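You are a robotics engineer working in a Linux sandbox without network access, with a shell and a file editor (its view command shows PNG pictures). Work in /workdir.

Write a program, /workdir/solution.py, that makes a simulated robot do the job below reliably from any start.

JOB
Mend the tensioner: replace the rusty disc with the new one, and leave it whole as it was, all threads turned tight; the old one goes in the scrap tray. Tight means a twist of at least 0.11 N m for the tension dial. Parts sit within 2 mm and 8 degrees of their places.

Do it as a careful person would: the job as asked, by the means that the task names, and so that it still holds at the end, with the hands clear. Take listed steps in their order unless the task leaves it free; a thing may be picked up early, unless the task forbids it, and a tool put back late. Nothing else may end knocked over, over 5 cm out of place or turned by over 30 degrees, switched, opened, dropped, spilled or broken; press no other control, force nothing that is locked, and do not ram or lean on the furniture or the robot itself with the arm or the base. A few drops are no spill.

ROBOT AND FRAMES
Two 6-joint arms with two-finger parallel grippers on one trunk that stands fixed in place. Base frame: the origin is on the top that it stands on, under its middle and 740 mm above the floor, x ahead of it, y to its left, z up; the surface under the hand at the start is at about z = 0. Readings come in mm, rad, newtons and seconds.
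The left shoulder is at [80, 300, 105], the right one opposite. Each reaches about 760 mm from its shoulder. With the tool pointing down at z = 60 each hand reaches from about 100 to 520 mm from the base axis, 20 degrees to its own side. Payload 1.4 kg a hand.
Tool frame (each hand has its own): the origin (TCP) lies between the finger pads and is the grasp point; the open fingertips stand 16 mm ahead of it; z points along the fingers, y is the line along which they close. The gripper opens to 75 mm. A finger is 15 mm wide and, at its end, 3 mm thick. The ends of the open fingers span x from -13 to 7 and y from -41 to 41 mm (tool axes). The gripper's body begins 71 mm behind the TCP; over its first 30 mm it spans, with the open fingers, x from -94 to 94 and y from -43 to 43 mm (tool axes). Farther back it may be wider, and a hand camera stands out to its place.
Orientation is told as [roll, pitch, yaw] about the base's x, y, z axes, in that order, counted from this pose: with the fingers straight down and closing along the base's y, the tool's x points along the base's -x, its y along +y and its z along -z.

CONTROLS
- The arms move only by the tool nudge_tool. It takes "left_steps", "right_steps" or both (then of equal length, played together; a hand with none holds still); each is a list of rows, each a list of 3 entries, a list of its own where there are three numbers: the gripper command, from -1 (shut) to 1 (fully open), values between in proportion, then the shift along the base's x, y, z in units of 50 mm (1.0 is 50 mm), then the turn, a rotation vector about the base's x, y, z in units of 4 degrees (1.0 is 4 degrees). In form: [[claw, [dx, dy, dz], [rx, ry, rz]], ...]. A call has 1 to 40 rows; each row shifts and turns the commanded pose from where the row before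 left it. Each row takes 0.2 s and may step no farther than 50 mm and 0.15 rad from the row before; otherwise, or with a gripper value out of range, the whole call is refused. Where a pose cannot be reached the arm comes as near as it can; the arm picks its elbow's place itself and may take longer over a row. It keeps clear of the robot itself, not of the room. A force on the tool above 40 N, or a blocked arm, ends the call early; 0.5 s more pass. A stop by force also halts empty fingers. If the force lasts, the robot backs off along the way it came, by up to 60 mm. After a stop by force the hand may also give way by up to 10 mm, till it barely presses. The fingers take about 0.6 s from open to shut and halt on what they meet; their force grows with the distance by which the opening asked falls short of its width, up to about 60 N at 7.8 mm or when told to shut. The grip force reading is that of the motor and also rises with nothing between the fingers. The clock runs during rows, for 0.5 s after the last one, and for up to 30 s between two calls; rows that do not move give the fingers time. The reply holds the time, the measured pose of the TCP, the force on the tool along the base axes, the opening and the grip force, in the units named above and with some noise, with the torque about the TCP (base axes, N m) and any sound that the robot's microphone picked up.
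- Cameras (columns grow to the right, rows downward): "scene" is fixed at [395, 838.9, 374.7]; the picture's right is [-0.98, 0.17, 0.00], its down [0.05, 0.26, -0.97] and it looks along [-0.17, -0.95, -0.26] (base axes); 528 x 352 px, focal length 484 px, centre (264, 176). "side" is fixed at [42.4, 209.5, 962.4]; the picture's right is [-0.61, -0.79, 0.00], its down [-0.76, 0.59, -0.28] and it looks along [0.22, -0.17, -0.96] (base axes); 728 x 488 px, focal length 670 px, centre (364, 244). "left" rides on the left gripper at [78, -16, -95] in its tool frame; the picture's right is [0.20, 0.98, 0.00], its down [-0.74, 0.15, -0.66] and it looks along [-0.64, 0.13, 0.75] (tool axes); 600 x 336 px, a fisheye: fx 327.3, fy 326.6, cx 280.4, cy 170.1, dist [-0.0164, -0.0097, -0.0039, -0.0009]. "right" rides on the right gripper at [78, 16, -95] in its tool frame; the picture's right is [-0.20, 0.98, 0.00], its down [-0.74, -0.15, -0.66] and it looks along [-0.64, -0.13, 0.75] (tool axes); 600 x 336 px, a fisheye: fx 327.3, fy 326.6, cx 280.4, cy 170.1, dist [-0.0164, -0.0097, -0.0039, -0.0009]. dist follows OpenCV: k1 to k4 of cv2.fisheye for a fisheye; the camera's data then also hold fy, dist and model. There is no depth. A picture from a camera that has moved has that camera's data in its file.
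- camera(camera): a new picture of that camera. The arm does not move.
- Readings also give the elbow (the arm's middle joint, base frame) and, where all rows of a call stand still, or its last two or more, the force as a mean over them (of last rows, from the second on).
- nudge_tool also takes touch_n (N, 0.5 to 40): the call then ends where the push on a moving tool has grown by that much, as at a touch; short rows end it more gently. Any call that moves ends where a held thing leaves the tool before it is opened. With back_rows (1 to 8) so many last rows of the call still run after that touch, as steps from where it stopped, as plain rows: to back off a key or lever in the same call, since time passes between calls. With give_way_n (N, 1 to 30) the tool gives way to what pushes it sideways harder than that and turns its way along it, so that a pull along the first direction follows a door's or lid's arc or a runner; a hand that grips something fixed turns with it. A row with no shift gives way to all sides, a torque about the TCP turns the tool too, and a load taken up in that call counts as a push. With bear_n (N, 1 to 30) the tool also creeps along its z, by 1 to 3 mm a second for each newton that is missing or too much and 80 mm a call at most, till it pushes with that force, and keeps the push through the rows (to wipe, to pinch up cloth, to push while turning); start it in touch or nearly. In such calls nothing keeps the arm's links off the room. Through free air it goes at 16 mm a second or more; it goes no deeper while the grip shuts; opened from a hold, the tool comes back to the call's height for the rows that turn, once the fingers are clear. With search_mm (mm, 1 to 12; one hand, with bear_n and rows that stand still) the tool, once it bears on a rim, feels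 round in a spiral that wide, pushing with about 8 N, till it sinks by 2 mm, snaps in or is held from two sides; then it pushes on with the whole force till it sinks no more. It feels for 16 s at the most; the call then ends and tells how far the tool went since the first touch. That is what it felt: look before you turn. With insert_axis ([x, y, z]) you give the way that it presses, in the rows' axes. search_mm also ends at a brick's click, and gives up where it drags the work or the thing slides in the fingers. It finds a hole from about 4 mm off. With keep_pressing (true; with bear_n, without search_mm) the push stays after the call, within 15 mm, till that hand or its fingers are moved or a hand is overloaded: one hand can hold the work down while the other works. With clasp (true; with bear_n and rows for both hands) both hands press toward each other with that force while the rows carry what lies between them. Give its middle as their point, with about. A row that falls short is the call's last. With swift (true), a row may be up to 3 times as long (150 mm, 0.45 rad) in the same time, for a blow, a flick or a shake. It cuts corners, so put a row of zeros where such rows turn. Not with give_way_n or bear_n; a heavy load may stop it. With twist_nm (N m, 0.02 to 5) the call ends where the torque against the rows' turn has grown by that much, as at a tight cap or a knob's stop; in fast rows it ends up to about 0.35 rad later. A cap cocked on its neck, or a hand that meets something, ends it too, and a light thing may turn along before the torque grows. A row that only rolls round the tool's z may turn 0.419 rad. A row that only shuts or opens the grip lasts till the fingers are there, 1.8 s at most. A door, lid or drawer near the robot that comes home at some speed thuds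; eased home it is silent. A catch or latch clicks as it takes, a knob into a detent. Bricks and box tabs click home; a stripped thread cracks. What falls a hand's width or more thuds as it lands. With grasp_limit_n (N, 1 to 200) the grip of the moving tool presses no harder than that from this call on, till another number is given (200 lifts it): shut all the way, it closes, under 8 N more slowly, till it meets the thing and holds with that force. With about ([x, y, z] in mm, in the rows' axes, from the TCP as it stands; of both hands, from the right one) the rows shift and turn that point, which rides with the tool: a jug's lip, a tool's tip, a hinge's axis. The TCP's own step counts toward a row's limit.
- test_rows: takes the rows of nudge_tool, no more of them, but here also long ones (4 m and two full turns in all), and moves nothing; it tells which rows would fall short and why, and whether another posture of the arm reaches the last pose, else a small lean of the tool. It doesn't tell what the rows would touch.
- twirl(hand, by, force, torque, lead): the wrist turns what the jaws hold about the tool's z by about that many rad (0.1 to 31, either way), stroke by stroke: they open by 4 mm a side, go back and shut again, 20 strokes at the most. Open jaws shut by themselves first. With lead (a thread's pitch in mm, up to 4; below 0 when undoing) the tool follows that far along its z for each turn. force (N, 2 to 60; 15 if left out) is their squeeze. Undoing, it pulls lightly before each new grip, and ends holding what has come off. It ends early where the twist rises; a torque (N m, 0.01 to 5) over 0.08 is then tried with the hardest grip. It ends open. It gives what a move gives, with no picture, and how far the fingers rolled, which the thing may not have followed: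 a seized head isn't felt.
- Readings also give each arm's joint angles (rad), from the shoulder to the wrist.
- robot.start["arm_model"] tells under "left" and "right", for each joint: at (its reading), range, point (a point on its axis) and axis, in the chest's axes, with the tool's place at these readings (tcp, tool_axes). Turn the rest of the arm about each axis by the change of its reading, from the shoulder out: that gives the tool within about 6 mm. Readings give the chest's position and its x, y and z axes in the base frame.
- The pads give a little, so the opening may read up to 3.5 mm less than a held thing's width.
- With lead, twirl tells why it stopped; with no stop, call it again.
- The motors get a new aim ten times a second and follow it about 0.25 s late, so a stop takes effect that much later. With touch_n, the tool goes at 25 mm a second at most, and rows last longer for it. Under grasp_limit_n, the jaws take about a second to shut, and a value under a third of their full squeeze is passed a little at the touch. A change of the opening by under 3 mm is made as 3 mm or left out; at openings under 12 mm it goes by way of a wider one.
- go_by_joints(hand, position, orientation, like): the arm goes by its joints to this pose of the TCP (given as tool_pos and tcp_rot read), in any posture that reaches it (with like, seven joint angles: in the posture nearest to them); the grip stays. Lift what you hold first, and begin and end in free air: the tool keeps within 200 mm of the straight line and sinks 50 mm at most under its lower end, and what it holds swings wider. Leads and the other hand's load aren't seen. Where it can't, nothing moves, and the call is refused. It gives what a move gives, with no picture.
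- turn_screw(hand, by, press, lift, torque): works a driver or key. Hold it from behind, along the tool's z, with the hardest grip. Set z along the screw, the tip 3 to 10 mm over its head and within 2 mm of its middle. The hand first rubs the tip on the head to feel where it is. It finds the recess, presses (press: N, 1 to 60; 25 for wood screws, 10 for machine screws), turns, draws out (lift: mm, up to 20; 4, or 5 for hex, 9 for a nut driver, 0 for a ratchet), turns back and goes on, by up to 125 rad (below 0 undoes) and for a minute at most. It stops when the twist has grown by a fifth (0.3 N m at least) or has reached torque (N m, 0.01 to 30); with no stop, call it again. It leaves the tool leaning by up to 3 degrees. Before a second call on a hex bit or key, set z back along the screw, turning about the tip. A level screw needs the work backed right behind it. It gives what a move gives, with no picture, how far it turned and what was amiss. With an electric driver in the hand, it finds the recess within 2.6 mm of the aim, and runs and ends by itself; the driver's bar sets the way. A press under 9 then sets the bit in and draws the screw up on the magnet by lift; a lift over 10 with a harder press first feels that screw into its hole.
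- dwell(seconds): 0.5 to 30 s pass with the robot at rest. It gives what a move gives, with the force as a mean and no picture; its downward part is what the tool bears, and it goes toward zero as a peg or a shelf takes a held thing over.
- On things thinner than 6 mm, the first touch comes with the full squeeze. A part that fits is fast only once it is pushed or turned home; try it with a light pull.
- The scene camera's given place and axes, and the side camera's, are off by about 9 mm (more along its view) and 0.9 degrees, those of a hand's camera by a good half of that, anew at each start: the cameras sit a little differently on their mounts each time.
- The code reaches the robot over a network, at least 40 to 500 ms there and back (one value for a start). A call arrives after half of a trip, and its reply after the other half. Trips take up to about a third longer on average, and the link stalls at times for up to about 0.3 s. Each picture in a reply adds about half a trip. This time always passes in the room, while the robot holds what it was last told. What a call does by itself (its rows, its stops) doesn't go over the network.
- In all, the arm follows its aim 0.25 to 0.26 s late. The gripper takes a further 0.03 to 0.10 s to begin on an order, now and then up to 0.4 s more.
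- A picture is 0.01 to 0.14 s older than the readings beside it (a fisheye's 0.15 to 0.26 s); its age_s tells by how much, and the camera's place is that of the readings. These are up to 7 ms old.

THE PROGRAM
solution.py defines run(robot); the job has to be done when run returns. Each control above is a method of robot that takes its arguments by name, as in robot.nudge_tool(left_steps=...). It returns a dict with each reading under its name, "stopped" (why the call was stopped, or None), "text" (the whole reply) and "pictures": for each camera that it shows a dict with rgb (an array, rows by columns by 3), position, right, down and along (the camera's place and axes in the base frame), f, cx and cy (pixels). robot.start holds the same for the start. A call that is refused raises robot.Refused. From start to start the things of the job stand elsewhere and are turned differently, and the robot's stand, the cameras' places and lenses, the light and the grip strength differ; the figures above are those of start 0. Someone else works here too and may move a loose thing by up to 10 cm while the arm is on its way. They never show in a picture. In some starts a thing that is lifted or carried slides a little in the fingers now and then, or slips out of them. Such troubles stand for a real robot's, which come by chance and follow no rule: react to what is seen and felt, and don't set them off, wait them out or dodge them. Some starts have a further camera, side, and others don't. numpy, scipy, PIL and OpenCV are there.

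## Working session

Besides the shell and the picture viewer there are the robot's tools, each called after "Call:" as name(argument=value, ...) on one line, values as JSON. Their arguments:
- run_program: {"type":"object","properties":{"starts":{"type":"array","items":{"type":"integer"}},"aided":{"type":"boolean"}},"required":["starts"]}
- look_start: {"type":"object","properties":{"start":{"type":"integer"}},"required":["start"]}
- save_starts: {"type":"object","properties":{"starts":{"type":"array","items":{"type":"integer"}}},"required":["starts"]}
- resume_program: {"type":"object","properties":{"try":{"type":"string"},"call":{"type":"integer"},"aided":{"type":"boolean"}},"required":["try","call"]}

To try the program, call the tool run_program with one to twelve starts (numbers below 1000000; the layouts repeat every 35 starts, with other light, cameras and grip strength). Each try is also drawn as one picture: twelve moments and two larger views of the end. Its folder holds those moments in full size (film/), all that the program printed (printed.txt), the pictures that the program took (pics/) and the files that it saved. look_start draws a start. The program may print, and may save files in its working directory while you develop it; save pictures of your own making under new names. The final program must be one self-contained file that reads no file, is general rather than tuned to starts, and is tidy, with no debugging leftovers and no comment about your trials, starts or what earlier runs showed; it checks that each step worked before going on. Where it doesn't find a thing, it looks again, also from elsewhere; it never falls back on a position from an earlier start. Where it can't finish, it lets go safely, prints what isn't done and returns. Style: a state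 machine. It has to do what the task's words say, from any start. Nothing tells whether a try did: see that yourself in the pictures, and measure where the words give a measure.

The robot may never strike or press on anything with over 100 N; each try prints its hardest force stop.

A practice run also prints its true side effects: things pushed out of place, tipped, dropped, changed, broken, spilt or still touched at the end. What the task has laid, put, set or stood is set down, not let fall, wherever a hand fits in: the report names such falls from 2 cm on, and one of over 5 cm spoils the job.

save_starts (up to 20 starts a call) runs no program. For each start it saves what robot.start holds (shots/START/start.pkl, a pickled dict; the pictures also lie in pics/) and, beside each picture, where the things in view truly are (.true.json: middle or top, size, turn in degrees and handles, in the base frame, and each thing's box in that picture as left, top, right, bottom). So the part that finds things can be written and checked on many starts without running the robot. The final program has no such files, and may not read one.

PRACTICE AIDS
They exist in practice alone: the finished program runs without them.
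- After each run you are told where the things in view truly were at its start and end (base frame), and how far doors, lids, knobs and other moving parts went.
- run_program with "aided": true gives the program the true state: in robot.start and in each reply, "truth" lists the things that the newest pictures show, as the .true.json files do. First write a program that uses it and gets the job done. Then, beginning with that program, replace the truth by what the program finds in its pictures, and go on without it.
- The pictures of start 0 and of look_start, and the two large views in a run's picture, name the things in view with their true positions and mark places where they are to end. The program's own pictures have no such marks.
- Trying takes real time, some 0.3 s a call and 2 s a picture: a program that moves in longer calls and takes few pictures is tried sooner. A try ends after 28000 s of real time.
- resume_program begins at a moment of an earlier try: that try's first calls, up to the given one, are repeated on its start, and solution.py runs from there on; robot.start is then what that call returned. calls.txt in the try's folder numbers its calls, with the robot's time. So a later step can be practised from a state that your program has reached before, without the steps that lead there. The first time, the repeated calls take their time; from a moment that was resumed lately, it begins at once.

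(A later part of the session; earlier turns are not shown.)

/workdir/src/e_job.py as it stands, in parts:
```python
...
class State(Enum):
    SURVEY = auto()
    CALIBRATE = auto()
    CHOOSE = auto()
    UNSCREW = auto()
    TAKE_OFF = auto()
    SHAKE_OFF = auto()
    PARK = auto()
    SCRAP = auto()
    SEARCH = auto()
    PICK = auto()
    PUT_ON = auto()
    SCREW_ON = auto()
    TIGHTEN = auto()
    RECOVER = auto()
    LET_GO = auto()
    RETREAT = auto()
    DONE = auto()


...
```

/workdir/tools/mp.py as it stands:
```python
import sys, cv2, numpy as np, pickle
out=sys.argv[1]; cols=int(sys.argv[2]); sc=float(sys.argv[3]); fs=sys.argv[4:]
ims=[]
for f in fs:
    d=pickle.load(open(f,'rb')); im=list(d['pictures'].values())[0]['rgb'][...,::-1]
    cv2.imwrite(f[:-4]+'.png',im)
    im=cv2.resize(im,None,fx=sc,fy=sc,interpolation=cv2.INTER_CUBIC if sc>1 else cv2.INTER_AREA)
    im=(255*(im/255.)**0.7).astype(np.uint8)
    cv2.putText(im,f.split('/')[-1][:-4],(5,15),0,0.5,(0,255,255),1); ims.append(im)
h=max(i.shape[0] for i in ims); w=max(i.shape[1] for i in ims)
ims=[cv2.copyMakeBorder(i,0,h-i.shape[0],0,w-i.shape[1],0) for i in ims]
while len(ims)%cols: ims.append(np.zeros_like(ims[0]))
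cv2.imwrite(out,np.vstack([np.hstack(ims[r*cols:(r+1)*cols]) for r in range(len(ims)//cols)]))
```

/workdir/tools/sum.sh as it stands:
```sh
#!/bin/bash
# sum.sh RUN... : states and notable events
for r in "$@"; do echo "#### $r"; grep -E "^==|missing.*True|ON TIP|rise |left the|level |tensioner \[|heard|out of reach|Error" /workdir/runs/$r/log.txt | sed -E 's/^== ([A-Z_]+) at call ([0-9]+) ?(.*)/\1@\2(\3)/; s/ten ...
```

Call:
run_program(starts=[17,11,14,15,0,1], aided=true)

```text
start 17: the program ran to its end; ended at 771 s after 429 calls; force stops 0; side effects: none; picture: runs/029_start17/film.png
truly, at the start (base frame, mm): 
truly, at the end (base frame, mm): new disc middle [225.0, 212.0, 51.0], turned -162.0 degrees; disc middle [225.0, 212.0, 61.0], turned -97.0 degrees; release collar middle [225.0, 212.0, 70.0], turned -89.0 degrees; tension spring middle [225.0, 212.0, 82.0], turned -88.0 degrees; spring collar middle [225.0, 212.0, 94.0], turned -89.0 degrees; felt washer middle [225.0, 128.0, 44.0], turned -90.0 degrees; disc middle [225.0, 128.0, 51.0], turned -90.0 degrees; disc middle [225.0, 128.0, 61.0], turned -90.0 degrees; release collar middle [225.0, 128.0, 70.0], turned -90.0 degrees; tension spring middle [225.0, 128.0, 82.0], turned -90.0 degrees; spring collar middle [225.0, 128.0, 94.0], turned -90.0 degrees; tension dial middle [225.0, 212.0, 106.0], turned -22.0 degrees; tension dial middle [225.0, 128.0, 106.0], turned -90.0 degrees; rusty disc middle [255.0, -59.0, 9.0], turned -125.0 degrees; scrap tray top [255.0, -60.0, 4.0], turned -90.0 degrees; spares rest middle [173.0, 405.0, 8.0], turned -69.0 degrees
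The tensioner is mended.

start 11: the program ran to its end; ended at 26 s after 18 calls; force stops 0; side effects: none; picture: runs/029_start11/film.png
truly, at the start (base frame, mm): 
truly, at the end (base frame, mm): 
Stopped in SURVEY: the tensioner is not in sight
Not done: the rusty disc is not in the scrap tray; the stack is not built up with the new disc; the dial has not been turned tight.

start 14: the program ran to its end; ended at 741 s after 444 calls; force stops 0; side effects: none; picture: runs/029_start14/film.png
truly, at the start (base frame, mm): 
truly, at the end (base frame, mm): felt washer middle [275.0, 162.0, 44.0], turned -90.0 degrees; new disc middle [275.0, 162.0, 51.0], turned -162.0 degrees; disc middle [275.0, 162.0, 61.0], turned -89.0 degrees; release collar middle [275.0, 162.0, 70.0], turned -89.0 degrees; tension spring middle [275.0, 162.0, 82.0], turned -87.0 degrees; spring collar middle [275.0, 162.0, 94.0], turned -89.0 degrees; felt washer middle [275.0, 78.0, 44.0], turned -90.0 degrees; disc middle [275.0, 78.0, 51.0], turned -90.0 degrees; disc middle [275.0, 78.0, 61.0], turned -90.0 degrees; release collar middle [275.0, 78.0, 70.0], turned -90.0 degrees; tension spring middle [275.0, 78.0, 82.0], turned -90.0 degrees; spring collar middle [275.0, 78.0, 94.0], turned -90.0 degrees; tension dial middle [275.0, 162.0, 106.0], turned -28.0 degrees; tension dial middle [275.0, 78.0, 106.0], turned -90.0 degrees; rusty disc middle [305.0, -109.0, 9.0], turned -117.0 degrees; scrap tray top [305.0, -110.0, 4.0], turned -90.0 degrees
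The tensioner is mended.

start 15: the program ran to its end; ended at 766 s after 447 calls; force stops 0; side effects: none; picture: runs/029_start15/film.png
truly, at the start (base frame, mm): 
truly, at the end (base frame, mm): 
The tensioner is mended.

start 0: the program ran to its end; ended at 725 s after 477 calls; force stops 0; side effects: none; picture: runs/029_start0/film.png
truly, at the start (base frame, mm): 
truly, at the end (base frame, mm): 
The tensioner is mended.

start 1: the program ran to its end; ended at 821 s after 466 calls; force stops 0; side effects: none; picture: runs/029_start1/film.png
truly, at the start (base frame, mm): 
truly, at the end (base frame, mm): 
The tensioner is mended.
```

```bash
cd /workdir; tools/sum.sh 029_start17 029_start14 029_start15 029_start0 029_start1 | sed 's/SURVEY@0 CALIBRATE@5 lean 0.0//; s/TAKE_OFF/T/g; s/PARK/P/g; s/PUT_ON/ON/g; s/([a-z ]*)//g; s/level//g'; cat runs/029_start11/log.txt | cut -c1-200; python3 tools/mp.py tmp/b.png 2 1 $(ls runs/029_start11/*.pkl | head -6)
```

```text
#### 029_start17
 UNSCREW@18 P@75 T@83 P@98 T@106 P@117 T@125 P@138 T@146 missing rusty disc True 14 0.0 SHAKE_OFF@156 T@158 P@169 T@177 SCRAP@192 SEARCH@203 PICK@206  10.01 /8.58 ON@223 PICK@231  2.03 /1.17 ON@246 PICK@254  0.63 /0.02 ON@271 PICK@281  2.42 /1.56 ON@296 PICK@308  1.26 /0.28 ON@325 PICK@333  0.8 /-0.18 ON@350 ON TIP 107.73 [ 2.64 -0.12 19.57] SCREW_ON@371 rise 3.78 56 1.0 rise 0.03 55 0.98 TIGHTEN@416 rise -0.02 56 1.0 RETREAT@423 
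#### 029_start14
 UNSCREW@21 P@78 T@86 P@99 T@107 P@125 T@133 P@144 T@152 P@163 T@171 SCRAP@182 SEARCH@193 PICK@196  8.71 /7.96 ON@213 PICK@221  0.95 /-0.05 ON@234 PICK@253  2.54 /2.97 ON@268 PICK@287  0.35 /-0.59 ON@304 PICK@312  0.3 /0.32 ON@331 PICK@341  1.6 /0.86 ON@356 ON TIP 107.18 [-0.63 -0.1 17.67] SCREW_ON@386 rise 4.08 56 1.0 rise 0.32 56 1.0 TIGHTEN@431 rise 0.21 55 0.98 RETREAT@438 
#### 029_start15
 UNSCREW@21 P@82 T@90 P@101 T@109 P@120 T@128 P@139 T@147 P@164 T@172 SCRAP@183 SEARCH@194 PICK@197  9.91 /7.43 ON@216 PICK@226  3.26 /2.37 ON@241 PICK@255  2.48 /3.32 ON@272 PICK@280  0.43 /-0.53 ON@299 PICK@315  2.05 /1.5 ON@334 PICK@344  0.38 /-1.05 ON@359 ON TIP 108.87 [-0.64 -0.05 20.54] SCREW_ON@389 rise 3.53 56 1.0 rise -0.07 55 0.98 TIGHTEN@434 rise -0.15 56 1.0 RETREAT@441 
#### 029_start0
 UNSCREW@21 P@82 T@90 P@107 T@115 P@130 T@138 P@156 T@164 missing rusty disc True 14 0.0 SHAKE_OFF@174 T@176 P@191 T@199 SCRAP@214 SEARCH@227 PICK@230  7.26 /6.98 ON@249 PICK@268  2.78 /2.58 ON@283 PICK@291  -0.57 /-1.13 ON@310 PICK@329  0.79 /-0.26 ON@346 PICK@356  2.41 /1.5 ON@373 PICK@387  0.02 /-1.36 ON@404 SCREW_ON@417 rise 3.74 55 0.98 rise 0.03 53 0.96 TIGHTEN@464 rise 0.12 53 0.95 RETREAT@471 
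#### 029_start1
 UNSCREW@21 P@80 T@88 P@99 T@107 P@118 T@126 P@137 T@145 missing rusty disc True 14 0.0 SHAKE_OFF@155 T@157 missing rusty disc True 16 0.0 SHAKE_OFF@167 T@169 missing rusty disc True 16 0.0 SHAKE_OFF@179 T@181 P@192 T@200 SCRAP@211 SEARCH@222 PICK@225  7.44 /7.04 ON@242 PICK@250  2.71 /1.66 ON@265 PICK@277  0.02 /0.06 ON@294 PICK@312 SEARCH@316 PICK@319  -0.56 /-1.41 ON@334 PICK@342  -0.32 /-0.81 ON@361 PICK@380  1.57 /0.53 ON@397 SCREW_ON@408 rise 3.65 54 0.96 rise 0.16 55 0.98 TIGHTEN@453 rise 0.05 56 1.0 RETREAT@460 
    mount left 1 [  4.78  -5.96 -12.1    0.03   0.1   -0.12]
    mount right 1 [-3.44 -6.81  7.49  0.15  0.22  0.07]
== SURVEY at call 0 
  #1 t3.2 l n11 [192.8 187.  171. ] tilt [ 4.3 -3.8] F [1.1, -0.7, 1.0] Tz 0.02 w 75.0 
    mount left 2 [  4.65  -5.88 -12.15   0.06   0.17  -0.11]
  #3 t6.8 r n13 [ 195.8 -185.5  169.1] tilt [4.6 4.1] F [0.2, -0.1, -0.2] Tz 0.01 w 75.0 
    mount right 2 [-3.27 -7.17  7.12 -0.14  0.2   0.11]
  #5 t9.2 l n7 [232.1 281.8 169. ] tilt [ 5.6 -0.4] F [-0.5, 0.3, 0.6] Tz -0.05 w 75.0 
    mount left 3 [  4.73  -5.8  -12.16   0.08   0.13  -0.09]
  #7 t11.5 r n7 [ 232.5 -284.7  170.9] tilt [5.4 0.1] F [0.1, -0.5, 0.7] Tz -0.01 w 75.0 
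    mount right 3 [-3.59 -6.85  7.05 -0.02  0.31  0.2 ]
  #9 t14.6 l n10 [142.5 142.7 169.8] tilt [ 2.6 -5.3] F [0.5, -0.2, -0.6] Tz -0.01 w 75.0 
    mount left 4 [  4.6   -5.85 -12.22   0.07   0.2   -0.11]
  #11 t17.6 r n10 [ 136.4 -146.1  172.1] tilt [2.  5.1] F [-0.7, -0.5, -0.5] Tz 0.01 w 75.0 
    mount right 4 [-3.68 -6.72  6.88  0.03  0.4   0.21]
  #13 t21.6 l n15 [213.5 387.4 168.4] tilt [4.8 2.8] F [-0.3, -0.9, -0.5] Tz 0.01 w 75.0 
    mount left 5 [  4.6   -5.78 -12.28   0.11   0.2   -0.11]
  #15 t25.5 r n15 [ 215.7 -380.6  165. ] tilt [ 4.7 -3.4] F [-0.4, 0.1, 0.3] Tz -0.03 w 75.0 
    mount right 5 [-3.7  -6.81  6.88 -0.    0.41  0.18]
== LET_GO at call 16 
== RETREAT at call 16 
cpu 1.8019389460000002
END scene []
END side []
```

View /workdir/tmp/b.png

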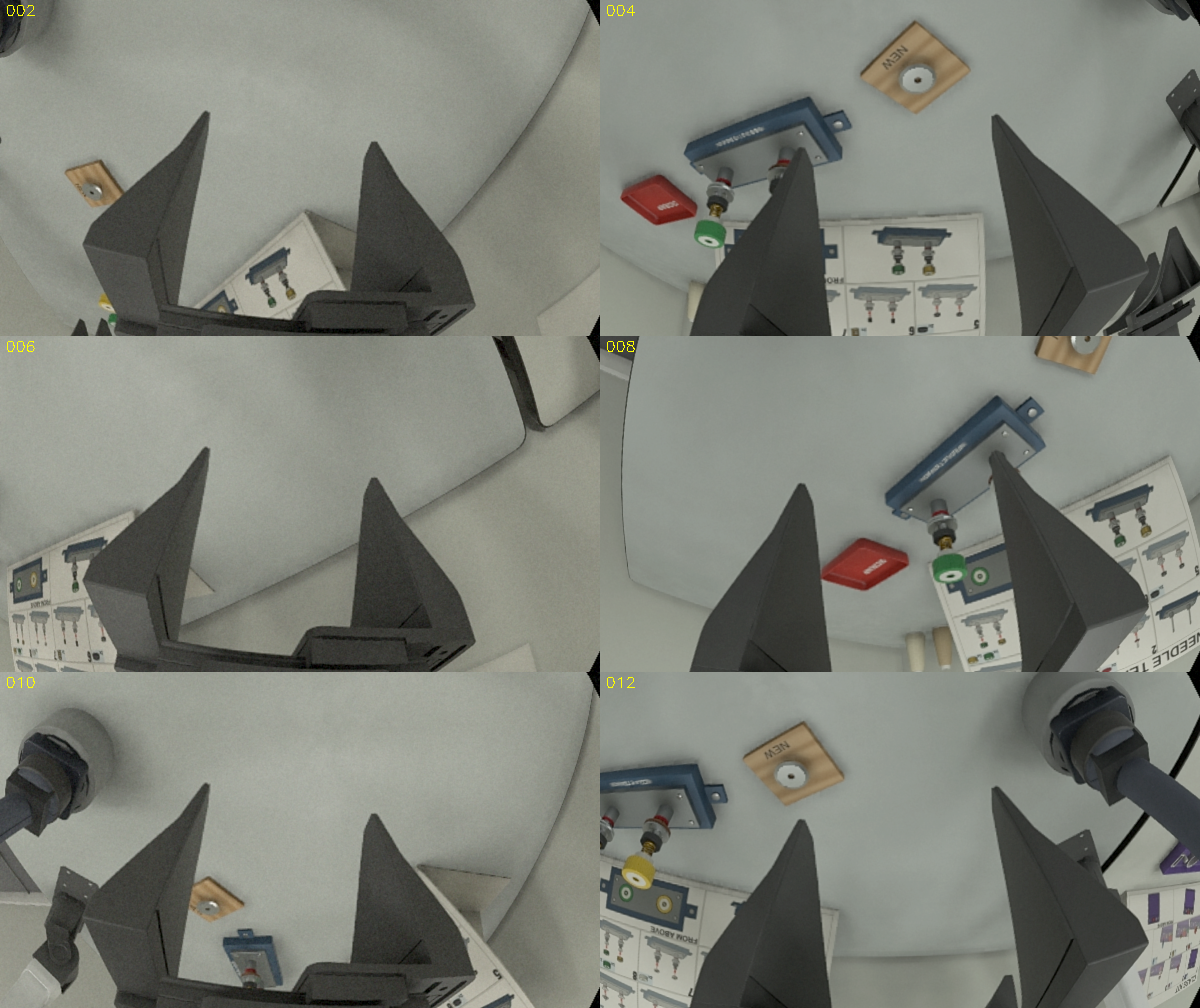

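```bash
cd /workdir && cat build.sh && wc -l src/*.py && cat src/a_base.py src/b_models.py
```

```text
#!/bin/bash
# build.sh final | dev [stop_state] | resume RUN CALL [stop_state]
cd /workdir; cat src/[a-z]_*.py > solution.py
case $1 in
 dev) cat dev/dev.py >> solution.py; [ -n "$2" ] && echo "STOP_AT='$2'.split(',')" >> solution.py;;
 resume) cat dev/dev.py >> solution.py; python3 -c "print('RESUME=(%d,%r)'%($3,open('runs/$2/state%03d.pk'%$3,'rb').read()))" >> solution.py; [ -n "$4" ] && echo "STOP_AT='$4'.split(',')" >> solution.py;;
esac
python3 -m py_compile solution.py && wc -l solution.py
  317 src/a_base.py
  129 src/b_models.py
  143 src/c_parts.py
  184 src/d_arm.py
  663 src/e_job.py
 1436 total
"""Mend the needle tensioner: strip the post that carries the rusty disc, scrap that disc,
put the new one in its place, build the stack up again and turn the dial tight.

Lengths are in mm and angles in rad. The arm's readings are some millimetres and degrees off,
so every fine step is steered by the hand camera, which fits edge models of the tensioner,
of the fingers and of the parts to its pictures.
"""
from collections import Counter, namedtuple
from enum import Enum, auto

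import cv2
import numpy as np
from numpy.linalg import inv, norm
from scipy import ndimage
from scipy.spatial.transform import Rotation

# ---------------------------------------------------------------- geometry

DOWN = np.diag([-1.0, 1.0, -1.0])
UP = np.array([0.0, 0.0, 1.0])


def frame(rot, pos):
    out = np.eye(4)
    out[:3, :3], out[:3, 3] = rot, pos
    return out


def carry(pose, points):
    return np.asarray(points, float) @ pose[:3, :3].T + pose[:3, 3]


def turn(rotvec):
    return cv2.Rodrigues(np.array(rotvec, float))[0]


def rotvec_of(rot):
    return Rotation.from_matrix(rot).as_rotvec()


def nearest_rotation(matrix):
    left, _, right = np.linalg.svd(np.array(matrix, float))
    return left @ right


def upright(pos, yaw=0.0):
    return frame(turn([0, 0, yaw]), pos)


def tool_down(pos, yaw, lean=0.0, point=(0, 0, 0)):
    """A tool pose with the fingers down and this point of the tool at pos; lean swings the tips off the camera."""
    rot = turn([0, 0, yaw]) @ turn([0, -lean, 0]) @ DOWN
    return frame(rot, pos - rot @ point)


def shifted(pose, by):
    """The pose moved by by[:3] and turned about its own origin by by[3:], both in the outer axes."""
    by = np.r_[by, np.zeros(6 - len(by))]
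    return frame(turn(by[3:]) @ pose[:3, :3], pose[:3, 3] + by[:3])


def gap(to, start):
    """The six numbers that shifted() needs to get from start to to."""
    return np.r_[to[:3, 3] - start[:3, 3], rotvec_of(to[:3, :3] @ start[:3, :3].T)]


def heading(angle):
    return np.array([np.cos(angle), np.sin(angle), 0.0])


def bearing(vector):
    return np.arctan2(vector[1], vector[0])


def apart(points, other):
    """Level distance between points."""
    return norm((np.asarray(points) - other)[..., :2], axis=-1)


def wrapped(angle, period=2 * np.pi):
    return (angle + period / 2) % period - period / 2


def at_height(point, z):
    return np.array([point[0], point[1], z], float)


# ---------------------------------------------------------------- pictures

class Picture:
    """A white-balanced picture with its lens model and colour features."""

    def __init__(self, data):
        self.focal = np.array([data["f"], data.get("fy", data["f"])], float)
        self.centre = np.array([data["cx"], data["cy"]], float) - 0.5
        self.dist = data.get("dist") if data.get("model") == "fisheye" else None
        self.pose = frame(nearest_rotation(np.transpose([data["right"], data["down"], data["along"]])),
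                          data["position"])
        raw = np.asarray(data["rgb"], np.float32)[..., :3]
        self.shape = raw.shape[:2]
        self.hidden = np.zeros(self.shape, np.uint8)
        pixels = raw[::3, ::3].reshape(-1, 3)
        light = pixels.sum(1)
        pixels = pixels[light >= np.median(light)]
        self.rgb = cv2.GaussianBlur(raw / np.maximum(np.median(pixels, 0), 1), (0, 0), 0.7)
        r, g, b = cv2.split(self.rgb)
        light = (r + g + b) / 3
        self.features = {"blue": b - 1.2 * r, "warm": r - b, "yellow": (r + g) / 2 - b, "green": g - (r + b) / 2,
                         "red": r - g, "light": light, "dark": -light}

    def tint(self, feature):
        """A colour feature, made independent of the brightness."""
        return self.features[feature] / (self.features["light"] + 0.05)

    def coloured(self, colour):
        """The mask of a colour, which is given as the bounds of some tints or of the brightness."""
        images = [self.features[name] if name == "light" else self.tint(name) for name in colour]
        return np.all([(image > low) & (image < high) for image, (low, high) in zip(images, colour.values())], 0)

    def project(self, points):
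        """Pixels of points given in the camera's axes."""
        points = np.asarray(points, float)
        if self.dist is None:
            return points[..., :2] / np.maximum(points[..., 2:], 1e-3) * self.focal + self.centre
        radius = np.maximum(np.hypot(points[..., 0], points[..., 1]), 1e-9)
        angle = np.minimum(np.arctan2(radius, points[..., 2]), 1.35)
        return points[..., :2] * (angle * self._bend(angle) / radius)[..., None] * self.focal + self.centre

    def _bend(self, angle):
        square, k = angle * angle, self.dist
        return 1 + square * (k[0] + square * (k[1] + square * (k[2] + square * k[3])))

    def rays(self, pixels):
        """Unit rays, in the camera's axes, through pixels."""
        flat = (np.asarray(pixels, float) - self.centre) / self.focal
        radius = np.maximum(norm(flat, axis=-1), 1e-9)
        angle = np.arctan(radius)
        if self.dist is not None:
            angle = radius
            for _ in range(8):
                angle = radius / self._bend(np.minimum(angle, 1.35))
        return np.concatenate([flat * (np.sin(angle) / radius)[..., None], np.cos(angle)[..., None]], -1)

    def pixels_of(self, points):
        return self.project(carry(inv(self.pose), points))

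    def on_level(self, pixels, z):
        """Where the rays through pixels meet the level plane at height z."""
        rays = self.rays(pixels) @ self.pose[:3, :3].T
        return self.pose[:3, 3] + rays * ((z - self.pose[2, 3]) / np.minimum(rays[..., 2], -1e-3))[..., None]

    def inside(self, pixels, margin=0):
        return ((pixels >= margin) & (pixels <= np.array(self.shape[::-1]) - 1 - margin)).all(-1)

    def sample(self, image, pixels, outside=0.0):
        return ndimage.map_coordinates(image, [pixels[..., 1], pixels[..., 0]], order=1, cval=outside,
                                       output=np.float32)

    def shows(self, points):
        pixels = self.pixels_of(points)
        return self.inside(pixels, 2) & (self.sample(self.hidden, pixels) == 0)

    def has_colour(self, colour, points):
        """Which of the points are seen in this colour."""
        return self.shows(points) & (self.sample(self.coloured(colour).astype(np.uint8), self.pixels_of(points)) > 0.5)

    def blobs(self, mask, least):
        """The pixels of each patch of the mask that is not hidden and has at least so many."""
        count, labels, stats, _ = cv2.connectedComponentsWithStats((mask & (self.hidden == 0)).astype(np.uint8))
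        return [np.argwhere(labels == i)[:, ::-1] for i in range(1, count) if stats[i, cv2.CC_STAT_AREA] >= least]

    def cover(self, bodies, margin):
        """A mask of what convex bodies, given as points in the camera's axes, hide."""
        mask = np.zeros(self.shape, np.uint8)
        for body in bodies:
            cv2.fillConvexPoly(mask, cv2.convexHull(self.project(body).round().astype(np.int32)), 1)
        return cv2.dilate(mask, cv2.getStructuringElement(cv2.MORPH_ELLIPSE, (2 * margin + 1,) * 2))

    def slopes(self, feature, pixels, normals, reach):
        """How steeply a feature falls along each normal, in half pixels from -reach to reach."""
        steps = np.arange(-reach - 1, reach + 1.01, 0.5)
        points = pixels[:, None] + steps[None, :, None] * normals[:, None]
        sideways = (normals[:, ::-1] * [-1, 1])[:, None]
        images = cv2.split(self.rgb) if feature == "any" else [self.features[feature]]
        values = np.array([sum(self.sample(image, points + side * sideways) for side in (-1, 0, 1)) / 3
                           for image in images])
        falls = values[..., :-4] - values[..., 4:]
        return np.sqrt((falls ** 2).mean(0)) if feature == "any" else falls[0]

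    def steps(self, feature, pixels, normals, reach):
        """Offset and strength of the steepest fall of a feature along each normal."""
        falls = self.slopes(feature, pixels, normals, reach + 0.5)
        before, peak, after = falls[:, :-2], falls[:, 1:-1], falls[:, 2:]
        offsets = np.linspace(-reach, reach, peak.shape[1])
        peaks = np.where((peak >= before) & (peak >= after), peak, 0)
        pick = np.arange(len(pixels)), np.argmax(peaks * (1 - 0.4 * (offsets / reach) ** 2), 1)
        bend = np.minimum(before[pick] - 2 * peak[pick] + after[pick], -1e-9)
        return offsets[pick[1]] + 0.25 * np.clip((before[pick] - after[pick]) / bend, -1, 1), peaks[pick]


# ---------------------------------------------------------------- edge models and their fit

# Points on an edge, its direction there, the side on which the feature is high, and the layer:
# an edge is hidden where a mask is greater than its layer.
Edge = namedtuple("Edge", "feature points along inward layer")
Fit = namedtuple("Fit", "x pose hits share spread")


def line(feature, start, end, inward, count, layer=0):
    start, end = np.array(start, float), np.array(end, float)
    points = start + (np.arange(count)[:, None] + 0.5) / count * (end - start)
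    return Edge(feature, points, np.tile((end - start) / norm(end - start), (count, 1)),
                np.tile(np.array(inward, float), (count, 1)), layer)


def arc(feature, centre, radius, count, span=(0, 2 * np.pi), outside=False, layer=0):
    angles = span[0] + (span[1] - span[0]) * (np.arange(count) + 0.5) / count
    out = np.stack([np.cos(angles), np.sin(angles), 0 * angles], 1)
    return Edge(feature, np.array(centre, float) + radius * out, np.cross(UP, out), out if outside else -out, layer)


def drum_outline(feature, axis, radius, foot, top, eye, count=14, layer=0):
    """The outline of an upright cylinder as seen from eye, which is above it."""
    towards = eye[:2] - axis[:2]
    middle = bearing(towards)
    half = np.arccos(min(0.99, radius / max(norm(towards), 1e-6)))
    edges = [arc(feature, at_height(axis, foot), radius, count, (middle - 0.9 * half, middle + 0.9 * half),
                 layer=layer),
             arc(feature, at_height(axis, top), radius, count,
                 (middle + 1.1 * half, middle + 2 * np.pi - 1.1 * half), layer=layer)]
    if top - foot > 5:
        for side in (heading(middle + half), heading(middle - half)):
            edges.append(line(feature, at_height(axis, foot + 1) + radius * side,
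                              at_height(axis, top - 1) + radius * side, -side, 4, layer))
    return edges


def drum(axis, radius, foot, top):
    return np.concatenate([arc("", at_height(axis, z), radius, 16).points for z in (foot, top)])


def lay_edges(picture, edges, pose, mask):
    """Points, pixels, outward normals and features of the edge points that can be seen."""
    points, along, inward = (np.concatenate([getattr(edge, name) for edge in edges])
                             for name in ("points", "along", "inward"))
    features, layers = (np.concatenate([[getattr(edge, name)] * len(edge.points) for edge in edges])
                        for name in ("feature", "layer"))
    pixels = picture.project(carry(pose, points))
    tangents = picture.project(carry(pose, points + 0.1 * along)) - pixels
    normals = tangents[:, ::-1] * [-1, 1] / np.maximum(norm(tangents, axis=1), 1e-9)[:, None]
    normals *= -np.sign(((picture.project(carry(pose, points + 0.1 * inward)) - pixels) * normals).sum(1))[:, None]
    seen = picture.inside(pixels, 4)
    if mask is not None:
        seen &= picture.sample(mask, pixels) <= layers
    return points[seen], pixels[seen], normals[seen], features[seen]


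def fit_edges(picture, model, place, sigma, reaches, mask=None, start=None, contrast=0.04, tolerance=0.8):
    """Find the x for which the edges model(eye), put into the camera's axes by place(x), lie on the picture's.

    x is drawn towards zero with the spreads sigma; mask(pose) tells what is hidden.
    """
    sigma = np.array(sigma, float)
    x = np.zeros(len(sigma)) if start is None else np.array(start, float)
    hits, share, spread = 0, 0.0, sigma
    for reach in reaches:
        pose = place(x)
        points, pixels, normals, features = lay_edges(picture, model(inv(pose)[:3, 3]), pose,
                                                      mask(pose) if mask else None)
        offsets, strength = np.zeros((2, len(points)))
        for feature in set(features):
            same = features == feature
            offsets[same], strength[same] = picture.steps(feature, pixels[same], normals[same], reach)
        found = strength > contrast
        if found.sum() < 6:
            return Fit(x, pose, 0, 0.0, sigma)
        points, normals = points[found], normals[found]
        targets = (pixels[found] * normals).sum(1) + offsets[found]
        trust = np.minimum(strength[found] / (3 * contrast), 1)

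        def misses(values):
            return (picture.project(carry(place(values), points)) * normals).sum(1) - targets

        miss = misses(x)
        slope = np.array([(misses(x + step) - miss) * 1e3 for step in np.diag(sigma * 1e-3)]).T
        move = np.zeros(len(x))
        for scale in np.geomspace(reach / 2, max(reach / 6, 0.4), 6):
            weight = trust / (1 + ((miss + slope @ move) / scale) ** 2) / max(reach / 4, 0.7) ** 2
            information = slope.T @ (slope * weight[:, None]) + np.eye(len(x))
            move = -np.linalg.solve(information, slope.T @ (weight * miss) + x / sigma)
        x = x + move * sigma
        hits = int((abs(misses(x)) < tolerance).sum())
        share, spread = hits / len(found), np.sqrt(np.diag(inv(information))) * sigma
    return Fit(x, place(x), hits, share, spread)


def best_shift(picture, edges, pose, shifts, mask=None, cap=0.25, width=1.2):
    """Which of the shifts (in the camera's axes) lays the edges on the clearest steps."""
    points, _, normals, features = lay_edges(picture, edges, pose, mask)
    score = np.zeros(len(shifts))
    for feature in set(features):
        same = features == feature
        pixels = picture.project(carry(pose, points[same])[None] + shifts[:, None])
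        images = cv2.split(picture.rgb) if feature == "any" else [picture.features[feature]]
        falls = np.array([picture.sample(image, pixels - width * normals[same])
                          - picture.sample(image, pixels + width * normals[same]) for image in images])
        falls = np.sqrt((falls ** 2).mean(0)) if feature == "any" else falls[0]
        score += (np.clip(falls, -cap, cap) * picture.inside(pixels, 2 + width)).sum(1)
    return shifts[np.argmax(score)]


def grid(*axes):
    """All points of a grid; each axis is given as (reach, pitch)."""
    ticks = [np.arange(-int(reach / pitch), int(reach / pitch) + 1) * pitch for reach, pitch in axes]
    return np.stack(np.meshgrid(*ticks), -1).reshape(-1, len(axes)).astype(float)


# ---------------------------------------------------------------- the fingers and the tensioner

FINGER_TIP = 16.0    # ahead of the TCP
FINGER_FRONT = 6.0   # the fingers' flat side, towards the camera


def finger_edges(width):
    edges = []
    for side in (-1, 1):
        def spot(back, out, up):
            return [FINGER_FRONT - back, side * (width / 2 + out), FINGER_TIP - up]

        edges += [line("dark", spot(0, 3.25, 2), spot(0, 6.73, 22), [0, -side, 0], 12),
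                  line("dark", spot(0, 0.9, 0), spot(0, 2.1, 0), [0, 0, -1], 3),
                  line("dark", spot(2, 0.05, 0.05), spot(9, 0.05, 0.05), [0, side, 0], 5),
                  line("dark", spot(12.7, 0.05, 2), spot(23.95, 0.1, 14), [0, side, 0], 10)]
    return edges


def finger_bodies(width):
    """Convex pieces that hold the two fingers, in the tool's axes."""
    cuts = [(16, -5, 3.2), (-8, -25, 7.5), (-30, -45, 17), (-56, -60, 32), (-75, -60, 32)]
    bodies = []
    for side in (-1, 1):
        rings = [[[x, side * (width / 2 + y), z] for x, y in ((FINGER_FRONT, 0), (FINGER_FRONT, thick), (back, 0))]
                 for z, back, thick in cuts]
        bodies += [np.array(lower + upper) for lower, upper in zip(rings, rings[1:])]
    return bodies


def fit_mount(picture, width, given):
    """The camera's true pose in the tool's axes, from the open fingertips."""
    edges = finger_edges(width)
    coarse = best_shift(picture, edges, inv(given), grid((11, 1), (11, 1), (24, 2)), width=2.0)
    fit = fit_edges(picture, lambda eye: edges, lambda x: inv(shifted(given, x)), [20] * 3 + [0.012] * 3,
                    (4, 3, 2, 2), start=np.r_[-given[:3, :3] @ coarse, 0, 0, 0])
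    return fit._replace(pose=inv(fit.pose))


# The tensioner's axes: origin on the table between the posts, x towards the green post, y away from the label.
POSTS = {"yellow": np.array([-42.0, 0, 0]), "green": np.array([42.0, 0, 0])}
DIAL_COLOURS = {"yellow": {"yellow": (0.5, 5), "red": (-0.1, 5)}, "green": {"green": (0.25, 5), "red": (-5, -0.2)}}
BASE_HALF = (85.15, 39.75)
BASE_TOP = 16.0
PLATE_TOP = 24.0
DIAL_TOP = 114.1
FLANGES = {1: 54.5, 2: 57.5}   # heights of the two discs' rims, by their places in the stack


def base_edges(eye):
    """Where the blue base meets the table and the steel plate."""
    (long, wide), low, high = BASE_HALF, 0.55, BASE_TOP
    edges = []
    for side in (-1, 1):
        z = low if side * eye[1] > wide else high
        edges.append(line("blue", [3 - long, side * wide, z], [long - 3, side * wide, z], [0, -side, 0], 40))
        y = side * (28.87 if side * eye[1] > 28 else 28.0)
        edges.append(line("blue", [-72, y, 24.45], [72, y, 24.45], [0, side, 0], 30))
        edges.append(line("blue", [side * 75.2, -25, 24.45], [side * 75.2, 25, 24.45], [side, 0, 0], 12))
        z = low if side * eye[0] > 107.25 else 3.6
        edges.append(line("blue", [side * 107.25, -9.5, z], [side * 107.25, 9.5, z], [-side, 0, 0], 6))
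        for flank in (-1, 1):
            z = low if side * eye[0] > long else high
            clear = 24 if z == high and flank * eye[1] > 0 else 15
            edges.append(line("blue", [side * long, flank * clear, z], [side * long, flank * 37, z], [-side, 0, 0], 6))
            z = low if flank * eye[1] > 11.7 else 3.6
            edges.append(line("blue", [side * 95, flank * 11.7, z], [side * 105, flank * 11.7, z], [0, -flank, 0], 4))
    return edges


def dial_edges(colour, axis, top, eye, layer=0):
    return drum_outline(colour, axis, 16.0, top - 15.5, top - 1.0, eye, layer=layer) + [
        arc(colour, at_height(axis, top), 11.0, 20, outside=True, layer=layer)]


def stack_bodies(axis, top=DIAL_TOP):
    """Convex pieces that hold a post with what is stacked on it up to top."""
    shapes = [(10, 24, 46), (16, 50, 61), (12, 61, 98), (16, 98, DIAL_TOP)]
    return [drum(axis, 3.5, 46, 112)] + [drum(axis, radius, foot, min(head, top))
                                         for radius, foot, head in shapes if foot < top]


def tensioner_bodies(tops):
    """Convex pieces that hold the base and the posts; tops tells how high each post is stacked."""
    base = grid((1, 1), (1, 1), (1, 1)) * [*BASE_HALF, PLATE_TOP / 2] + PLATE_TOP / 2 * UP
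    return [base] + [body for colour, top in tops.items() for body in stack_bodies(POSTS[colour], top)]


def fit_tensioner(picture, guess, tops, rough=False):
    """The tensioner's pose in the camera's axes, near guess; tops tells how high each post is stacked."""
    about = upright([0, 0, 60])
    sigma, reaches = ([12] * 3 + [0.08] * 3, (25, 20, 15, 10, 6, 4, 3, 2)) if rough else (
        [3] * 3 + [0.015] * 3, (7, 4, 2, 2))

    def model(eye):
        edges = base_edges(eye)
        for colour, top in tops.items():
            if top == DIAL_TOP:
                edges += dial_edges(colour, POSTS[colour], top, eye, layer=1)
        return edges

    def mask(pose):
        stacks = [carry(pose, body) for body in tensioner_bodies(tops)[1:]]
        return np.maximum(picture.cover(stacks, 3), 2 * picture.hidden)

    return fit_edges(picture, model, lambda x: guess @ shifted(about, x) @ inv(about), sigma, reaches, mask)


def find_tensioner(picture):
    """Fits of the tensioner to each pair of a yellow and a green patch that lie as far apart as its dials."""
    spots = {name: [picture.on_level((blob.min(0) + blob.max(0)) / 2, DIAL_TOP - 6)
                    for blob in picture.blobs(picture.coloured(colour), 40)] for name, colour in DIAL_COLOURS.items()}
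    guesses = [upright(at_height((yellow + green) / 2, 0), bearing(green - yellow))
               for yellow in spots["yellow"] for green in spots["green"] if 60 < apart(yellow, green) < 115]
    fits = [fit_tensioner(picture, inv(picture.pose) @ guess, dict.fromkeys(POSTS, DIAL_TOP), rough=True)
            for guess in guesses]
    return [fit for fit in fits if all(
        picture.has_colour(colour, carry(picture.pose @ fit.pose, drum(POSTS[name], 13.5, 106, DIAL_TOP))).sum() > 3
        for name, colour in DIAL_COLOURS.items())]


def rust_on(picture, middle):
    """How brown the near rim of the disc around middle looks."""
    towards = bearing(picture.pose[:3, 3] - middle)
    rim = arc("", middle, 16.0, 11, (towards - 0.9, towards + 0.9)).points
    rim = rim[picture.shows(rim)]
    return list(picture.sample(picture.tint("warm"), picture.pixels_of(rim)))
```

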